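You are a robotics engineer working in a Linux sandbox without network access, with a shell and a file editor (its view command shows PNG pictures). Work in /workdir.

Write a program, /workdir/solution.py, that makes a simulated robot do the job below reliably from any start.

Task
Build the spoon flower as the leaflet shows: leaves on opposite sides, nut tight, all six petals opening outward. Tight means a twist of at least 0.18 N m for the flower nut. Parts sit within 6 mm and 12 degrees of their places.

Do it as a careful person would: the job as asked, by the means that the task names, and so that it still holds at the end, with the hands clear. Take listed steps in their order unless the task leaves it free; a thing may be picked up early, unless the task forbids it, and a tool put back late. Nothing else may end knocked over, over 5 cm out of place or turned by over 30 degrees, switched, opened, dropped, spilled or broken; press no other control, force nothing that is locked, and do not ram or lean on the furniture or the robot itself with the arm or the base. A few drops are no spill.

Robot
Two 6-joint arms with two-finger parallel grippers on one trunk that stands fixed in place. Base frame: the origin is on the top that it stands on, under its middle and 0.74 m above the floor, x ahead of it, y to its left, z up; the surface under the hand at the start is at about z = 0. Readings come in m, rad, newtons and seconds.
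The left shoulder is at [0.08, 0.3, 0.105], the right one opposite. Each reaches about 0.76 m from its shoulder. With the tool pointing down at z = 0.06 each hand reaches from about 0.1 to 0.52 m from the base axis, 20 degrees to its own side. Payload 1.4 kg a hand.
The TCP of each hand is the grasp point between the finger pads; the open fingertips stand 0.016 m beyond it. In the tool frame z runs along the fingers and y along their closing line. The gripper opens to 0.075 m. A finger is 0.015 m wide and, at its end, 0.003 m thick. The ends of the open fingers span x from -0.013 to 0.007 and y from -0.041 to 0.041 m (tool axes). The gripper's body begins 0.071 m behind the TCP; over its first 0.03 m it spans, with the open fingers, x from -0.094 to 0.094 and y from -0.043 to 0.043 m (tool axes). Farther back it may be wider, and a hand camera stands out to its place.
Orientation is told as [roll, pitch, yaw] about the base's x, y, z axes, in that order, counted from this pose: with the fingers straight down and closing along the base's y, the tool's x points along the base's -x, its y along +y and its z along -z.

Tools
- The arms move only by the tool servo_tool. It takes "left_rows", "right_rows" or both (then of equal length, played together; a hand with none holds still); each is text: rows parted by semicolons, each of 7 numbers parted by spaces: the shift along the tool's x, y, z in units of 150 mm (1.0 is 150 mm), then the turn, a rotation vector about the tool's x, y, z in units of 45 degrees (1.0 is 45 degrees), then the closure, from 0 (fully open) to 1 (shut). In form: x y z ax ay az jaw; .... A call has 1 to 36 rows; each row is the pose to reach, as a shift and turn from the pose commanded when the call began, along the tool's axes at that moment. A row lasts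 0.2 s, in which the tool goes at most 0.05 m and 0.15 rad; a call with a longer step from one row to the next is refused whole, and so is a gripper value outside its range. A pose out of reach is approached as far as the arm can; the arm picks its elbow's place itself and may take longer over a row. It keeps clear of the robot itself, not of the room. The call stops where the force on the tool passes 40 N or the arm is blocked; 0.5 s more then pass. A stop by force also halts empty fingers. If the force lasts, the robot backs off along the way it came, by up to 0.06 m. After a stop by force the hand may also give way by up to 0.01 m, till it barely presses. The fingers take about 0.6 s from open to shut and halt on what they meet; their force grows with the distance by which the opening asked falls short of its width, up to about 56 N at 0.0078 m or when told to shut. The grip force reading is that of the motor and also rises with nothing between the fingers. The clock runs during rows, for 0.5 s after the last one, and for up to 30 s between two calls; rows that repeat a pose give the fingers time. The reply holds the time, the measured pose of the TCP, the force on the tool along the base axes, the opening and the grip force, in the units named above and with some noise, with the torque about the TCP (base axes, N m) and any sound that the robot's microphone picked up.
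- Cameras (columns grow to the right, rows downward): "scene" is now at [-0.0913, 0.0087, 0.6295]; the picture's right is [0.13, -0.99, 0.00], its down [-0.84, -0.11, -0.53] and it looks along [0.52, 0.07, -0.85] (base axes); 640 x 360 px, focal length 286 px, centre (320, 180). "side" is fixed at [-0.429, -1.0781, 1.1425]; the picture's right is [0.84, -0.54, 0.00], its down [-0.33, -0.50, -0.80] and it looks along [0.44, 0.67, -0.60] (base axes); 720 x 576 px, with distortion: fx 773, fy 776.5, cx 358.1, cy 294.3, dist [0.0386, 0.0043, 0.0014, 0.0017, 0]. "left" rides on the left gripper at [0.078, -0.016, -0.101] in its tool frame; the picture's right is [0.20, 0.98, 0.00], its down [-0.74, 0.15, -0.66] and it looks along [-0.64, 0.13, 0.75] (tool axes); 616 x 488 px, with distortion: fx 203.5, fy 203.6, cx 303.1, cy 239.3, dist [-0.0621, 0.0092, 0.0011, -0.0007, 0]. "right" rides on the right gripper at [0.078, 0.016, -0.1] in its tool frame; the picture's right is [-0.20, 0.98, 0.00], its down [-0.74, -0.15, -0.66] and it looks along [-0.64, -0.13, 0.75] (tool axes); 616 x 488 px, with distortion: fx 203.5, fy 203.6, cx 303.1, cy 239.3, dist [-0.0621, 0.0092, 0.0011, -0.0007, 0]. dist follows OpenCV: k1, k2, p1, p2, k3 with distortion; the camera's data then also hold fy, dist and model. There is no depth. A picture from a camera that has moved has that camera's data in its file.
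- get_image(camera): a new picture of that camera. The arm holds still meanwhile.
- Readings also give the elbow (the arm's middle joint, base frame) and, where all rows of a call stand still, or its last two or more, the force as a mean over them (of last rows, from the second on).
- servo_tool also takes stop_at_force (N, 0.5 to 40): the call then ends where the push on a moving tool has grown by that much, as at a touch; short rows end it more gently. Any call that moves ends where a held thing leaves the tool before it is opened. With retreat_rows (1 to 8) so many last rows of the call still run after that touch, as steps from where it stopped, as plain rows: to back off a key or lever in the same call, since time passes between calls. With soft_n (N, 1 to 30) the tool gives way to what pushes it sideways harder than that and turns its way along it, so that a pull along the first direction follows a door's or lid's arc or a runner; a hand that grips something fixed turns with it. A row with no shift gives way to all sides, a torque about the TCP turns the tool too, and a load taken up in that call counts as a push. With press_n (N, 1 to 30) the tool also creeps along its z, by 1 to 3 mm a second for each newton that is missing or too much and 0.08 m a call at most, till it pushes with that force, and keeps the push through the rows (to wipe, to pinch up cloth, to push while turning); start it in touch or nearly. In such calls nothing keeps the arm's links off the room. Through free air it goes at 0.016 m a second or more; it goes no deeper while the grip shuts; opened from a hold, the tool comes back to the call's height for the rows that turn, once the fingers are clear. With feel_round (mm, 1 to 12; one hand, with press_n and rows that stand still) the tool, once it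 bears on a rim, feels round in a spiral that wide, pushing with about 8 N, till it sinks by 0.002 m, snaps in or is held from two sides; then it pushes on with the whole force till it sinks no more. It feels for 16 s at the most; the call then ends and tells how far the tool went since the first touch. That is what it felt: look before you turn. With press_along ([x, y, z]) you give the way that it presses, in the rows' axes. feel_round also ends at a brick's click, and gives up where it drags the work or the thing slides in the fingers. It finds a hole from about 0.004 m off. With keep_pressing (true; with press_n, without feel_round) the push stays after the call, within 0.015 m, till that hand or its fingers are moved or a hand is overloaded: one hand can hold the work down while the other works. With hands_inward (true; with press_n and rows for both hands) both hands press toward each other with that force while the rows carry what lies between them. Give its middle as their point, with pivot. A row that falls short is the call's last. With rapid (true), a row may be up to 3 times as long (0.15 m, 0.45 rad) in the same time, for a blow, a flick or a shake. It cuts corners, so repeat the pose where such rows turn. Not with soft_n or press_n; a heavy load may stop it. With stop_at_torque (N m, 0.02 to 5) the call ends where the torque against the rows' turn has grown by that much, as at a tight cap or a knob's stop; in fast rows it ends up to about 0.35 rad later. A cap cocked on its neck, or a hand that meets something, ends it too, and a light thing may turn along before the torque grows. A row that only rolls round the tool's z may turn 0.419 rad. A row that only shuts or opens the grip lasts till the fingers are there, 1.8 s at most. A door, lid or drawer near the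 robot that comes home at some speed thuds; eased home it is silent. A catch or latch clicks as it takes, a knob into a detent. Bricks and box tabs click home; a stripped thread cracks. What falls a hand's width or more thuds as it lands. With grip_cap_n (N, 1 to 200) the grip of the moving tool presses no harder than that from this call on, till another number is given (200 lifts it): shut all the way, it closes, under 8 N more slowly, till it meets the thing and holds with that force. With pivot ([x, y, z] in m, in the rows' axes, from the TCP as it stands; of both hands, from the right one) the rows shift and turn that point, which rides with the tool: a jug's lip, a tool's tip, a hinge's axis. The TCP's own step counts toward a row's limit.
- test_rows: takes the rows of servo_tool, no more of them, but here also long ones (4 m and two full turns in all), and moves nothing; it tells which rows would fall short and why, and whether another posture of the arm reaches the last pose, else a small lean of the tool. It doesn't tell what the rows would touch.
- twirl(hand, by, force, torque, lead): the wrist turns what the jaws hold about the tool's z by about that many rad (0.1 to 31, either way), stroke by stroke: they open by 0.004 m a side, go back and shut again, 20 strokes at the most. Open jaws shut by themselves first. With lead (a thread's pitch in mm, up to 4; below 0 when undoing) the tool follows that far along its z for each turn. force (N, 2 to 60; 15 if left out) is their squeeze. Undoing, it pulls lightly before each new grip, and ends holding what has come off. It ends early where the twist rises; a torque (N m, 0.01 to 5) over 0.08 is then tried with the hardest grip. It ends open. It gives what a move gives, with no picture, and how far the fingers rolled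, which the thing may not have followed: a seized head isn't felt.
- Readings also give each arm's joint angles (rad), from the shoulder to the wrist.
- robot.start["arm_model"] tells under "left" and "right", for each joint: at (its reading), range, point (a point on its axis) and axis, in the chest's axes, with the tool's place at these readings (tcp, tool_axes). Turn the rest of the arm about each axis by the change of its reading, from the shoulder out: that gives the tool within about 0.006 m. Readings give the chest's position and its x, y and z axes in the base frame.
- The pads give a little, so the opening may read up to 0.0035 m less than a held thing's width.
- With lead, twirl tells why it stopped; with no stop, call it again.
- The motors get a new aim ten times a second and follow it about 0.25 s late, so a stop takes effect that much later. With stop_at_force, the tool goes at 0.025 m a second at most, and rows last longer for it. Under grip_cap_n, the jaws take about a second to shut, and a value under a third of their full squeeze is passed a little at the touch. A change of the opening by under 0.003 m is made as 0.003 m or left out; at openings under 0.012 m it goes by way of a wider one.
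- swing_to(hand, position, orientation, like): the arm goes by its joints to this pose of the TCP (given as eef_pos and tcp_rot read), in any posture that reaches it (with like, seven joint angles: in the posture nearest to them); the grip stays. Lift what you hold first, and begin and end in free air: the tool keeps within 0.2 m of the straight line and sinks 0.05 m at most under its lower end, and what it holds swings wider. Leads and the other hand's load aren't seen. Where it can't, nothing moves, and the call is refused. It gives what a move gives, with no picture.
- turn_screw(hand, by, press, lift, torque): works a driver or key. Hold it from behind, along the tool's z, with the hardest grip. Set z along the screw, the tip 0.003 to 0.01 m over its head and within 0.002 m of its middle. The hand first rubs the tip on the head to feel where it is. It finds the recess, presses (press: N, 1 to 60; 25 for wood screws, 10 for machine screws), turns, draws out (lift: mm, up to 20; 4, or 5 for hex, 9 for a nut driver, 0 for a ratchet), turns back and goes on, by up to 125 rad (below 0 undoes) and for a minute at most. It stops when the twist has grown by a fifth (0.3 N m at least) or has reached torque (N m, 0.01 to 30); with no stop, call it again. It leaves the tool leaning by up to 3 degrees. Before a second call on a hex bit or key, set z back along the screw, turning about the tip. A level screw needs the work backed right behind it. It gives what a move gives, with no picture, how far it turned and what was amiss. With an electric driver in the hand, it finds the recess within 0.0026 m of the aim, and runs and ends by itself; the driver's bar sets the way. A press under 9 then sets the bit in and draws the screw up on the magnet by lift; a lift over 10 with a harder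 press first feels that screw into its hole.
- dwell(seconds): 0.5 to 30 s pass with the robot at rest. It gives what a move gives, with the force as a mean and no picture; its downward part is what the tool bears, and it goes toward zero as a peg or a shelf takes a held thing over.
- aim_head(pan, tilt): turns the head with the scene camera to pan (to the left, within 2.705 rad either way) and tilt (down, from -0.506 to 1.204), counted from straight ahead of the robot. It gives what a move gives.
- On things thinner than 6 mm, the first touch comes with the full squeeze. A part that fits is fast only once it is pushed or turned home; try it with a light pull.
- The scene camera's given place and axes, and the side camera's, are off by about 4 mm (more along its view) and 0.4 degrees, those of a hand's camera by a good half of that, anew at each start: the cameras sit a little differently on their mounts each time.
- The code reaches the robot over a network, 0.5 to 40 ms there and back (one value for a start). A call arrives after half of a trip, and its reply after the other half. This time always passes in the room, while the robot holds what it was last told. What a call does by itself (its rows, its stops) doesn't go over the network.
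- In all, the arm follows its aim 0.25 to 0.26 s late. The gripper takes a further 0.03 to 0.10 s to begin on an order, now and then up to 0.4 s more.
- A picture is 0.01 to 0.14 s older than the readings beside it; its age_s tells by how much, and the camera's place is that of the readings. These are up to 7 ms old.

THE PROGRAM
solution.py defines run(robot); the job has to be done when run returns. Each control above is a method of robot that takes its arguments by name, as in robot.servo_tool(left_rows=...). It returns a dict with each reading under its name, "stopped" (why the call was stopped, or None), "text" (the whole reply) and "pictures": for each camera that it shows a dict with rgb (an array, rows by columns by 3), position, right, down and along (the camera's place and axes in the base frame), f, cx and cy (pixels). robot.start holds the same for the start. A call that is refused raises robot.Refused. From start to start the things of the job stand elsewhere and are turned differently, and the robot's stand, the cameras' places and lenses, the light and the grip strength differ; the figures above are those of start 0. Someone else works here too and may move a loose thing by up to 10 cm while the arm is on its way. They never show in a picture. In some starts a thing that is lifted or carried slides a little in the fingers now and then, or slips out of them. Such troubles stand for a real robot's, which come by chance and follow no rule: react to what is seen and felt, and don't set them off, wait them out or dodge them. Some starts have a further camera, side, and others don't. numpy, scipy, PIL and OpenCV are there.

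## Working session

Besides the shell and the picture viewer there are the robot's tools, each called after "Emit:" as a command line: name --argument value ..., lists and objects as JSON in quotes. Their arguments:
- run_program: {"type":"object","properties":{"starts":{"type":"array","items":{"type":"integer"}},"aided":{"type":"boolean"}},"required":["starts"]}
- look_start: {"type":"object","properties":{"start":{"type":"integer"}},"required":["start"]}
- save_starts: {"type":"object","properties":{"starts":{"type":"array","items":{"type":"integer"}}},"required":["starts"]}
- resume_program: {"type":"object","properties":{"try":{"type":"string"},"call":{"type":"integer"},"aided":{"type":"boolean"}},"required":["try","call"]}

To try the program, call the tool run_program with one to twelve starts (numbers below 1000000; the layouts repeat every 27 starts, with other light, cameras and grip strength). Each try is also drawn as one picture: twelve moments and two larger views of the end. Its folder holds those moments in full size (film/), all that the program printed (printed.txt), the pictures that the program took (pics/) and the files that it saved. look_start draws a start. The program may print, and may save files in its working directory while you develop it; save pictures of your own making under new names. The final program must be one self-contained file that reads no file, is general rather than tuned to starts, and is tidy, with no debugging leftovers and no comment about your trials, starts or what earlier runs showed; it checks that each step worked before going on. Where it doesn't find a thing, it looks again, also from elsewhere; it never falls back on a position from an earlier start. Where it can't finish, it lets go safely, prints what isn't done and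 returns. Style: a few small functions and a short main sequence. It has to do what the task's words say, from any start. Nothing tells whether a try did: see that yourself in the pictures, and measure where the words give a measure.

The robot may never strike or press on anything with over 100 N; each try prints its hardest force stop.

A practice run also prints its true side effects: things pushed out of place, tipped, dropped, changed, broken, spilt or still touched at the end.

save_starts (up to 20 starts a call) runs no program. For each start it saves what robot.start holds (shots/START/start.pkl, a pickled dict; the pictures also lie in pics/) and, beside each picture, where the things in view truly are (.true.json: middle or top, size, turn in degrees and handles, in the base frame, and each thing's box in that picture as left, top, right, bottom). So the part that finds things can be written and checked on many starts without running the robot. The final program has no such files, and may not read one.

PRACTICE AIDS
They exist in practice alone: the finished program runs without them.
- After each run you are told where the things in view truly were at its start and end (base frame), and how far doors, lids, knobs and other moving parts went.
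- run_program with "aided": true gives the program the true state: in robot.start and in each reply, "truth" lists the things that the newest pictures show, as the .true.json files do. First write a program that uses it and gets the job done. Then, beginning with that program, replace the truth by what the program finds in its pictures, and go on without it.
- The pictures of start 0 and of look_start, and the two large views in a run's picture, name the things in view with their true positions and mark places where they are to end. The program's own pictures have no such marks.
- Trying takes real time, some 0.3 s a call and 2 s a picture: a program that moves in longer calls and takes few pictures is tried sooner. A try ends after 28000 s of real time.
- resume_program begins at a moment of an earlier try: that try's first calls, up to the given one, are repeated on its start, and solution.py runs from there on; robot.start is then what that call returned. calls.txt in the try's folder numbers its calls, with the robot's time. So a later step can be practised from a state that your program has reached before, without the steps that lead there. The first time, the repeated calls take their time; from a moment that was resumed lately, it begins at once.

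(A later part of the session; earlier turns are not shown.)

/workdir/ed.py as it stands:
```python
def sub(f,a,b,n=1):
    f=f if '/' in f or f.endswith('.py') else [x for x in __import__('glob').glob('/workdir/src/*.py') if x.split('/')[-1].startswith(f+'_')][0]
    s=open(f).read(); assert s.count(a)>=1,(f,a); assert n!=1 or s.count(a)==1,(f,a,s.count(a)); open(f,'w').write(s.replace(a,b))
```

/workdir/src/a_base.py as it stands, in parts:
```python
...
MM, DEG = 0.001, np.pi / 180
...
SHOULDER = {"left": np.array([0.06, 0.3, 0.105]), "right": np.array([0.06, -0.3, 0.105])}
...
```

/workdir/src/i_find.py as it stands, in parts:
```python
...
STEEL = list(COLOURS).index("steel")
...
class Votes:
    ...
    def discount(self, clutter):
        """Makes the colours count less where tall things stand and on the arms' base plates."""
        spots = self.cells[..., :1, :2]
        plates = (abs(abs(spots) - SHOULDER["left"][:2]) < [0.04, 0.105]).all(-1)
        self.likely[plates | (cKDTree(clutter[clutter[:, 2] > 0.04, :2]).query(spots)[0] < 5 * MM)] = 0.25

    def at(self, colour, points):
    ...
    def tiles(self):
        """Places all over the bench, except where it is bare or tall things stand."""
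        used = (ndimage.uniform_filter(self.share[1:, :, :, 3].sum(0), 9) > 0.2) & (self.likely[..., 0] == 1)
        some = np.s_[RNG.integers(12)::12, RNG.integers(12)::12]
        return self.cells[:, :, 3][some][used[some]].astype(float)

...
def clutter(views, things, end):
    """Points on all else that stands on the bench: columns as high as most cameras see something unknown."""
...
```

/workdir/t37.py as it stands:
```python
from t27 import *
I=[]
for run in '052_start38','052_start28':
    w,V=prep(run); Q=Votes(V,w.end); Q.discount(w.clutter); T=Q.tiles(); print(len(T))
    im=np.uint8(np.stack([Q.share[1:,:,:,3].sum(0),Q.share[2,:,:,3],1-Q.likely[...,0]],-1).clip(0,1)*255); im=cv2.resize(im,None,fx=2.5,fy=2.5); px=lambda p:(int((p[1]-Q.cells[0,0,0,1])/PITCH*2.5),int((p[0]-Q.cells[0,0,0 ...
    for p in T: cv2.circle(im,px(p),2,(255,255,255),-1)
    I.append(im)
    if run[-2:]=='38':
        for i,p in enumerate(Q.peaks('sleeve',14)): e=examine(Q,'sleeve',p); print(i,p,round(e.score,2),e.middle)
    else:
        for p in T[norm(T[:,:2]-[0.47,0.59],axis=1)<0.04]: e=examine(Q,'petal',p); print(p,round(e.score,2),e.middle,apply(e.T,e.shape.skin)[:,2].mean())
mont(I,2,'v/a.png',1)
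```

View /workdir/v/a.png

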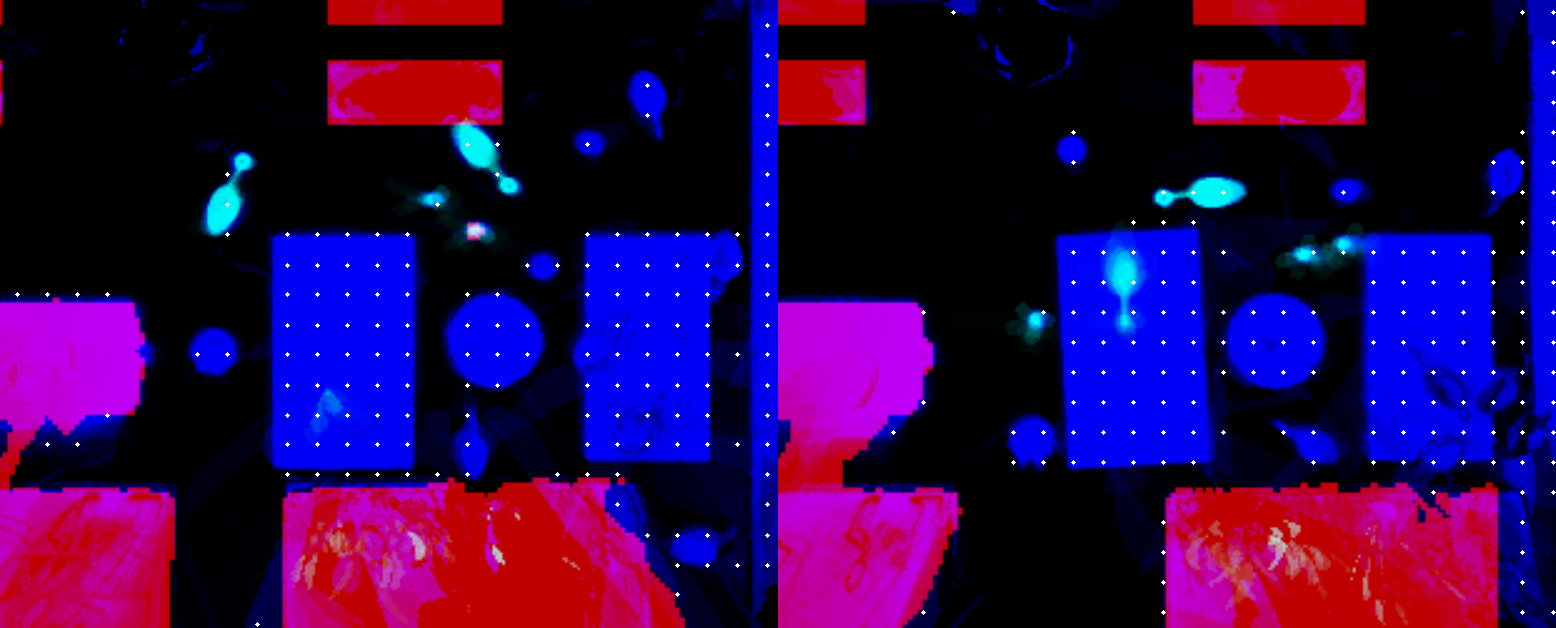

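```bash
cd /workdir; python3 - <<'E'
from ed import *
sub('i','''        used = (ndimage.uniform_filter(self.share[1:, :, :, 3].sum(0), 9) > 0.2) & (self.likely[..., 0] == 1)
''','''        used = (ndimage.uniform_filter(self.share[STEEL, :, :, 3], 9) > 0.1) & (self.likely[..., 0] == 1)
''')
sub('i','''"""Places all over the bench, except where it is bare or tall things stand."""''','''"""Places all over the bench, wherever there is a trace of steel."""''')
sub('i','''"""Makes the colours count less where tall things stand and on the arms' base plates."""''','''"""Makes the colours count less where large things stand and on the arms' base plates."""''')
sub('i','''        plates = (abs(abs(spots) - SHOULDER["left"][:2]) < [0.04, 0.105]).all(-1)
        self.likely[plates | (cKDTree(clutter[clutter[:, 2] > 0.04, :2]).query(spots)[0] < 5 * MM)] = 0.25
''','''        plates = [(abs(spots - shoulder[:2]) < [0.04, 0.105]).all(-1) for shoulder in SHOULDER.values()]
        tall = cKDTree(clutter[clutter[:, 2] > 0.04, :2]).query(spots)[0] < 5 * MM
        self.likely[plates[0] | plates[1] | ndimage.binary_opening(tall, np.ones((13, 13, 1)))] = 0.25
''')
E
OMP_NUM_THREADS=1 timeout 500 python3 t37.py | cut -c1-80 | grep -vE "^(6|7|8|9|1[0-9]) "; cat t24.py
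```

```text
95
0 [0.14 0.09 0.01] 0.4 [0.14 0.09 0.02]
1 [0.17 0.41 0.01] 0.32 [0.17 0.41 0.01]
2 [0.41 0.19 0.04] 0.7 [0.42 0.2  0.03]
3 [0.23 0.37 0.03] 0.77 [0.22 0.37 0.02]
4 [0.19 0.32 0.03] 0.75 [0.19 0.32 0.02]
5 [0.11 0.36 0.02] 0.33 [0.11 0.37 0.01]
101
[0.45 0.56 0.01] 0.68 [0.41 0.57 0.01] 0.016006487219692087
[0.45 0.6  0.01] 0.32 [ 0.46  0.61 -0.  ] 0.002776712920974073
[0.49 0.56 0.01] 0.27 [ 0.46  0.6  -0.  ] 0.002207938114837775
[0.49 0.6  0.01] 0.45 [ 0.46  0.61 -0.  ] 0.006471580703292922
"""registration results"""
from show import *
import re
tt=[]
for r in sys.argv[1:]:
    f=folder_of(r); ns=[]; last=None
    for l in open(f+'/log.txt'):
        if '  enter [' in l: last=int(re.search(r' v(\d+)',l)[1])
        if '  measure [' in l and last is not None: ns+=range(last,int(re.search(r' v(\d+)',l)[1])); last=None
    for n in ns:
        w,v=load_view(f,n); part=w.held(w.left); T=w.left.pose@part.hold; scr=[(hand_solids(w.left.gap),w.left.pose),(part.shape.solids,T)]; st=w.stand; c=T[:3,3]
        V0=v.T; ray=unit(c-v.eye); t=time.time(); s=register(w,v,c,scr); tt.append(time.time()-t); d=(v.eye-V0[:3,3])/MM
        print(('\n'+r[4:]+' '+part.kind if v.arm is w.left else ''),f'| {n}{v.arm.side[0]} {norm(c-v.eye):.2f} {s*100:.0f}',d.round(1),end='')
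print(np.mean(tt))
```

```bash
cd /workdir; wc -l src/*; cat build.py ed.py dev2.py x1.py x2.py
```

```text
   145 src/a_base.py
    95 src/b_camera.py
   137 src/c_shapes.py
   167 src/d_fit.py
   123 src/e_arm.py
   122 src/f_room.py
   115 src/g_world.py
   133 src/h_grasp.py
   206 src/i_find.py
   265 src/j_survey.py
   198 src/k_pick.py
   285 src/l_mount.py
    53 src/m_main.py
  2044 total
import glob,sys
def text(extra=''):
    return '\n\n'.join(open(f).read() for f in sorted(glob.glob('/workdir/src/*.py')))+extra
if __name__=='__main__':
    extra=''.join('\n\n'+open(f).read() for f in sys.argv[1:])
    open('/workdir/solution.py','w').write(text(extra))
def sub(f,a,b,n=1):
    f=f if '/' in f or f.endswith('.py') else [x for x in __import__('glob').glob('/workdir/src/*.py') if x.split('/')[-1].startswith(f+'_')][0]
    s=open(f).read(); assert s.count(a)>=1,(f,a); assert n!=1 or s.count(a)==1,(f,a,s.count(a)); open(f,'w').write(s.replace(a,b))
"""dev harness, appended to the program for aided runs"""
import sys,pickle,os,time,traceback; sys.path.insert(0,'/workdir')
np.set_printoptions(precision=2,suppress=True,linewidth=200)
NAME={'stem sleeve':'sleeve','spoon leaf':'leaf','petal holder':'holder','centre disc':'disc','flower nut':'nut','spoon petal':'petal','flower stand':'stand','stem parts board':'stem board','petal board':'petal board'}
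REC=[];TRUTH={};T0=time.time();LOG=open('log.txt','w',buffering=1); NCALL=[0]; WORLD=[]; LAST={}; U6=np.array([MM]*3+[DEG]*3); FITS=[]
def log(*a): print(f'{time.time()-T0:5.0f} c{NCALL[0]} v{len(REC)}',*a,file=LOG)
LIMIT=4200
class Stop(BaseException): pass
class Spy:
    def __init__(s,r): s.r=r
    def __getattr__(s,k):
        f=getattr(s.r,k)
        if not callable(f) or k=='Refused': return f
        def g(**a):
            NCALL[0]+=1
            if time.time()-T0>LIMIT: raise Stop()
            r=f(**a); LAST[k]=r
            if k=='get_image':
                s.truth=r.get('truth',[])
                for t in s.truth: TRUTH[t['name'],tuple(t['centre'])]=dict(t,n=len(REC))
            elif r.get('stopped') or any('out of reach' in key for key in r):
                log('STOP',k,r.get('stopped'),{key:r[key] for key in r if 'reach' in key or 'force' in key or 'torque' in key},[x.q/DEG for x in WORLD[0].arms] if WORLD else '')
                pickle.dump((a,{key:r[key] for key in r if key!='pictures'},[x.command for x in WORLD[0].arms] if WORLD else None),open(f'stop{NCALL[0]}.pkl','wb'))
            return r
        return g
_init=View.__init__
def _hook(s,p,a,b):
    _init(s,p,a,b); s.n=len(REC); REC.append(1)
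    pickle.dump((dict(p,rgb=cv2.imencode('.png',p['rgb'])[1]),a and (a.side,a.play.copy(),a.gap),b,a and a.errors,WORLD and state(WORLD[0],False)),open(f'view{s.n}.pkl','wb'))
View.__init__=_hook
_winit=World.__init__
def _whook(s,robot): _winit(s,Spy(robot)); WORLD[:]=[s]
World.__init__=_whook
def safe(f,*a,**k):
    try: f and f(*a,**k)
    except Exception as e: log('hook error',repr(e),traceback.extract_tb(e.__traceback__)[-1].lineno)
def around(name,before=None,after=None):
    g=globals()[name]
    def h(*a,**k):
        t=time.time(); safe(before,*a,**k)
        try: r=g(*a,**k)
        except Failed as e:
            if not hasattr(e,'told'): e.told=1; log('FAILED in',name,e,[f.name for f in traceback.extract_tb(e.__traceback__)][1:],fits(),np.array(LAST.get('lag',[])))
            raise
        safe(after,r,time.time()-t,*a,**k); return r
    globals()[name]=h
def after(name,f): around(name,None,f)
def state(w,full=True): return dict(errors=[a.errors for a in w.arms],end=w.end,clutter=w.clutter if full else None,parts=[(p.kind,p.T,p.score,p.arm and p.arm.side,p.hold,p.width) for p in w.parts],built=dict(w.built),tight=w.tight,truth=list(TRUTH.values()) if full else getattr(w.robot,'truth',None) if 'truth' in w.robot.__dict__ else None,views=len(REC),q=[a.q for a in w.arms],gap=[a.gap for a in w.arms],play=[a.play for a in w.arms],jaw=[a.jaw for a in w.arms],bias=[a.bias for a in w.arms],call=NCALL[0])
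def dump(name): pickle.dump(state(WORLD[0]),open(f'{name}.pkl','wb'))
def restore(robot,file,AT=0):
    S=pickle.load(open(file,'rb')); w=World(robot); w.end=S['end']; w.limits[1,1]=w.end+0.045; w.clutter=S['clutter']; w.tight=S['tight']; w.parts=[]
    for a,e,j,b,p in zip(w.arms,S['errors'],S['jaw'],S['bias'],S['play']): a.errors,a.jaw,a.bias,a.play=e,j,b,p
    for k,T,s,side,hold,width in S['parts']:
        p=Part(k,T,s); p.arm,p.hold,p.width=side and getattr(w,side),hold,width; w.parts.append(p)
    w.stand=w.parts[0]
    for k,T in S['built'].items(): w.record(k,w.stand.T@T)
    NCALL[0]+=AT or S['call']; return w
def tr(kind,p):
    T=[t for t in TRUTH.values() if NAME.get(t['name'])==kind]; new=[t for t in T if t['n']>=len(REC)-1 and norm(p-t['centre'])<0.03]
    return min(new or T,key=lambda t:norm(p-t['centre']),default=dict(centre=[0,0,0],yaw=0,tilt=0))
def offset(w): return (apply(w.stand.T,[0,0,0.0945])[0]-tr('stand',w.stand.T[:3,3])['centre'])
def versus(kind,T):
    m=apply(T,SHAPES[kind].points); m=apply(T,SHAPES[kind].middle)[0]; t=tr(kind,m)
    return f"true-seen {(t['centre']-m+offset(WORLD[0]))/MM} yaw {t['yaw']}/{heading(T[:3,0])/DEG:.0f} tilt {t['tilt']}/{np.arccos(T[2,2].clip(-1,1))/DEG:.1f}"
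def report(w):
    off=np.mean([(p.middle-tr(p.kind,p.middle)['centre'])*[1,1,0] for p in w.parts[:3]],0); out=[]
    for p in w.parts[3:]:
        t=tr(p.kind,p.middle); out.append(f"{p.kind[:2]}{p.score*100:.0f}/{norm(p.middle-off-t['centre'])/MM:.0f}/{np.arccos(p.T[2,2].clip(-1,1))/DEG-t['tilt']:.0f}")
    return f"stand {w.stand.T[:3,3]/MM} yaw {heading(w.stand.T[:3,0])/DEG:.0f} "+' '.join(out)
def fits(n=8):
    s=' '.join(f'{x*100:.0f}' for x in FITS[-n:]); FITS.clear(); return '['+s+']'
def tilt(T): return round(float(np.arccos(-T[2,2].clip(-1,1))/DEG))
after('fit',lambda r,*a,**k:FITS.append(r[1].mean()))
after('look_closer',lambda r,t,w,p,*a:log('   closer',' '.join(f'{v.n}{v.arm.side[0]}{norm(v.eye-p):.2f}' for v in r),round(t)))
after('find_fixtures',lambda r,t,*a:log('   fixtures',round(t)))
after('find_parts',lambda r,t,w,v,k,*a:log('   found',k,len(a[0]),np.array([p.score for p in w.loose(k)]),round(t)))
after('survey',lambda r,t,w:(log('SURVEY',report(w),round(t)),dump(f'survey{len(w.built)}')))
around('mount',lambda w,s:(dump(f'mount{s}'),log('MOUNT',s,STEPS[s][0])),lambda r,t,*a:log('  mounted',round(t)))
around('tighten',lambda w:(dump('tighten'),log('TIGHTEN')),lambda r,t,*a:log('  tight',round(t)))
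around('take',lambda w,a,p,c:log('  take',a.side,p.kind,p.middle/MM,'tilt',tilt(p.T@c.poses[0]),'rel',tilt(c.poses[0]),'merit',round(c.best/MM,1)))
def _before_close(w,a,p,pose,width): FITS.clear(); LAST['T']=p.T
around('close_on',_before_close,lambda r,t,w,a,p,pose,width:log('   closed',fits(),'gap',round(a.gap/MM,1),'moved',untwist(inv(LAST['T'])@a.pose@p.hold)/U6,'miss',(p.hold@pose)[:3,3]/MM))
around('put',lambda w,a,place:log('  put',a.side,place[:3,3]/MM))
around('hand_over',lambda *a:(dump(f'over{len(WORLD[0].built)}'),log('  hand over')))
after('meeting',lambda r,t,*a:log('   meeting',r[0][:3,3]/MM,'rel',tilt(r[1]),round(t)))
after('better_place',lambda r,t,*a:log('  better place',r[0].side,round(t)))
around('enter',lambda w,p,seat:(dump(f'enter{len(w.built)}'),LAST.update(seat=seat),log('  enter',w.left.q/DEG)))
def _before_measure(w,p,posts): FITS.clear(); LAST['hold']=p.hold
around('measure',_before_measure,lambda T,t,w,p,posts:log('   measure',fits(),'off',untwist(inv(rim_of(w,p.kind,LAST['seat']))@T)/U6,'hold',(untwist(inv(PAD)@p.hold@inv(LAST['hold'])@PAD)/U6).round(1),versus(p.kind,T)))
around('lower',lambda *a:LAST.pop('lag',0),lambda r,t,w,p,seat:log('  lowered',untwist(inv(seat)@w.left.pose@p.hold)/U6,np.array(LAST.pop('lag',[]))))
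around('confirm',lambda *a:FITS.clear(),lambda r,t,w,s,seat:log('  confirm',s,r,fits(),untwist(inv(seat)@w.stand.T@w.built[s])/U6 if r else '',versus(STEPS[s][0],seat)))
around('inspect',lambda w,p:(FITS.clear(),LAST.update(hold=p.hold)),lambda r,t,w,p:log('  inspect',fits(9),'hold',(untwist(inv(PAD)@p.hold@inv(LAST['hold'])@PAD)/U6).round(1),versus(p.kind,w.left.pose@p.hold),round(t)))
def _put_after(r,t,w,a,place): pass
for _n in 'put_away','free_hands','review','fetch': around(_n)
_glide,_press=Arm.glide,Arm.press
def _ghook(s,start,end,*a,**k):
    _glide(s,start,end,*a,**k)
    if sys._getframe(1).f_code.co_name in('lower',): LAST.setdefault('lag',[]).append(round((s.pose-end)[2,3]/MM,1))
def _phook(s,T,point,force):
    _press(s,T,point,force); log('     press',force,((s.pose-T)[:3,3]/MM).round(1))
Arm.glide,Arm.press=_ghook,_phook
def add_missing(w,kind,file):
    """dev: add parts that the survey missed from the truth"""
    S=pickle.load(open(file,'rb')); st=[t for t in S['truth'] if t['name']=='flower stand'][0]; off=(w.stand.T[:3,3]-st['centre'])*[1,1,0]+[0,0,1.5*MM]; known=[apply(T,SHAPES[k].middle)[0] for k,T,*_ in S['parts'] if k==kind]
    for t in S['truth']:
        if NAME.get(t['name'])==kind and all(norm(k-t['centre'])>0.015 for k in known):
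            known.append(np.array(t['centre'])); w.parts.append(Part(kind,shift(*(t['centre']+off))@turn('z',t['yaw']*DEG)@turn('y',t['tilt']*DEG)@shift(*-SHAPES[kind].middle))); log('added',t['centre'])
            w.clutter=w.clutter[cKDTree(apply(w.parts[-1].T,SHAPES[kind].skin)[:,:2]).query(w.clutter[:,:2])[0]>0.015]
_send=Arm.send
def _shook(s,path,**k):
    _send(s,path,**k)
    if sys._getframe(1).f_code.co_name=='firm_stroke': LAST.setdefault('j6',[]).append(f"{abs(path[-1][5]-s.q[5])/DEG:.1f}/{s.reply[s.side+'_wrist_torque'][2]*100:.0f}")
Arm.send=_shook
after('firm_stroke',lambda r,t,a,p,f:log('   firm',f,round(r,3),' '.join(LAST.pop('j6',[]))))
def _exam(r,t,votes,kind,place,earlier=(),rounds=1):
    if rounds>1: log('     near',kind,round(r.score,2),'err',round(norm(r.middle-tr(kind,r.middle)['centre'])/MM))
after('examine',_exam)
after('tour',lambda r,t,*a:log('   tour',len(r),round(t)))
around('bring')
TROUBLES=[]
_survey=survey
def survey(world):
    _survey(world); kinds=[STEPS[s][0] for s in world.to_do()]
    for kind in set(kinds):
        if len(world.loose(kind))<kinds.count(kind): log('MISSING',kind,kinds.count(kind)-len(world.loose(kind)))
_free=free_hands
def free_hands(world):
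    TROUBLES.append(1)
    if len(TROUBLES)>4: raise Stop()
    _free(world)
_run=run
def run(robot):
    try: _run(robot)
    except Stop: print('dev stop')
    except Exception: log(traceback.format_exc()); print('CRASH')
    dump('end'); log('END',sorted(WORLD[0].built),WORLD[0].tight,'cpu',round(time.process_time()),'MB',__import__('resource').getrusage(0).ru_maxrss//1024)
LIMIT=1100
def run(robot):
    try:
        world=World(robot); wake(world); survey(world); kinds=[s[0] for s in STEPS]
        for kind in set(kinds):
            if len(world.loose(kind))<kinds.count(kind): log('MISSING',kind,kinds.count(kind)-len(world.loose(kind)))
    except Stop: print('dev stop')
    except Exception: log(traceback.format_exc()); print('CRASH')
    log('END','cpu',round(time.process_time()),'MB',__import__('resource').getrusage(0).ru_maxrss//1024)
```

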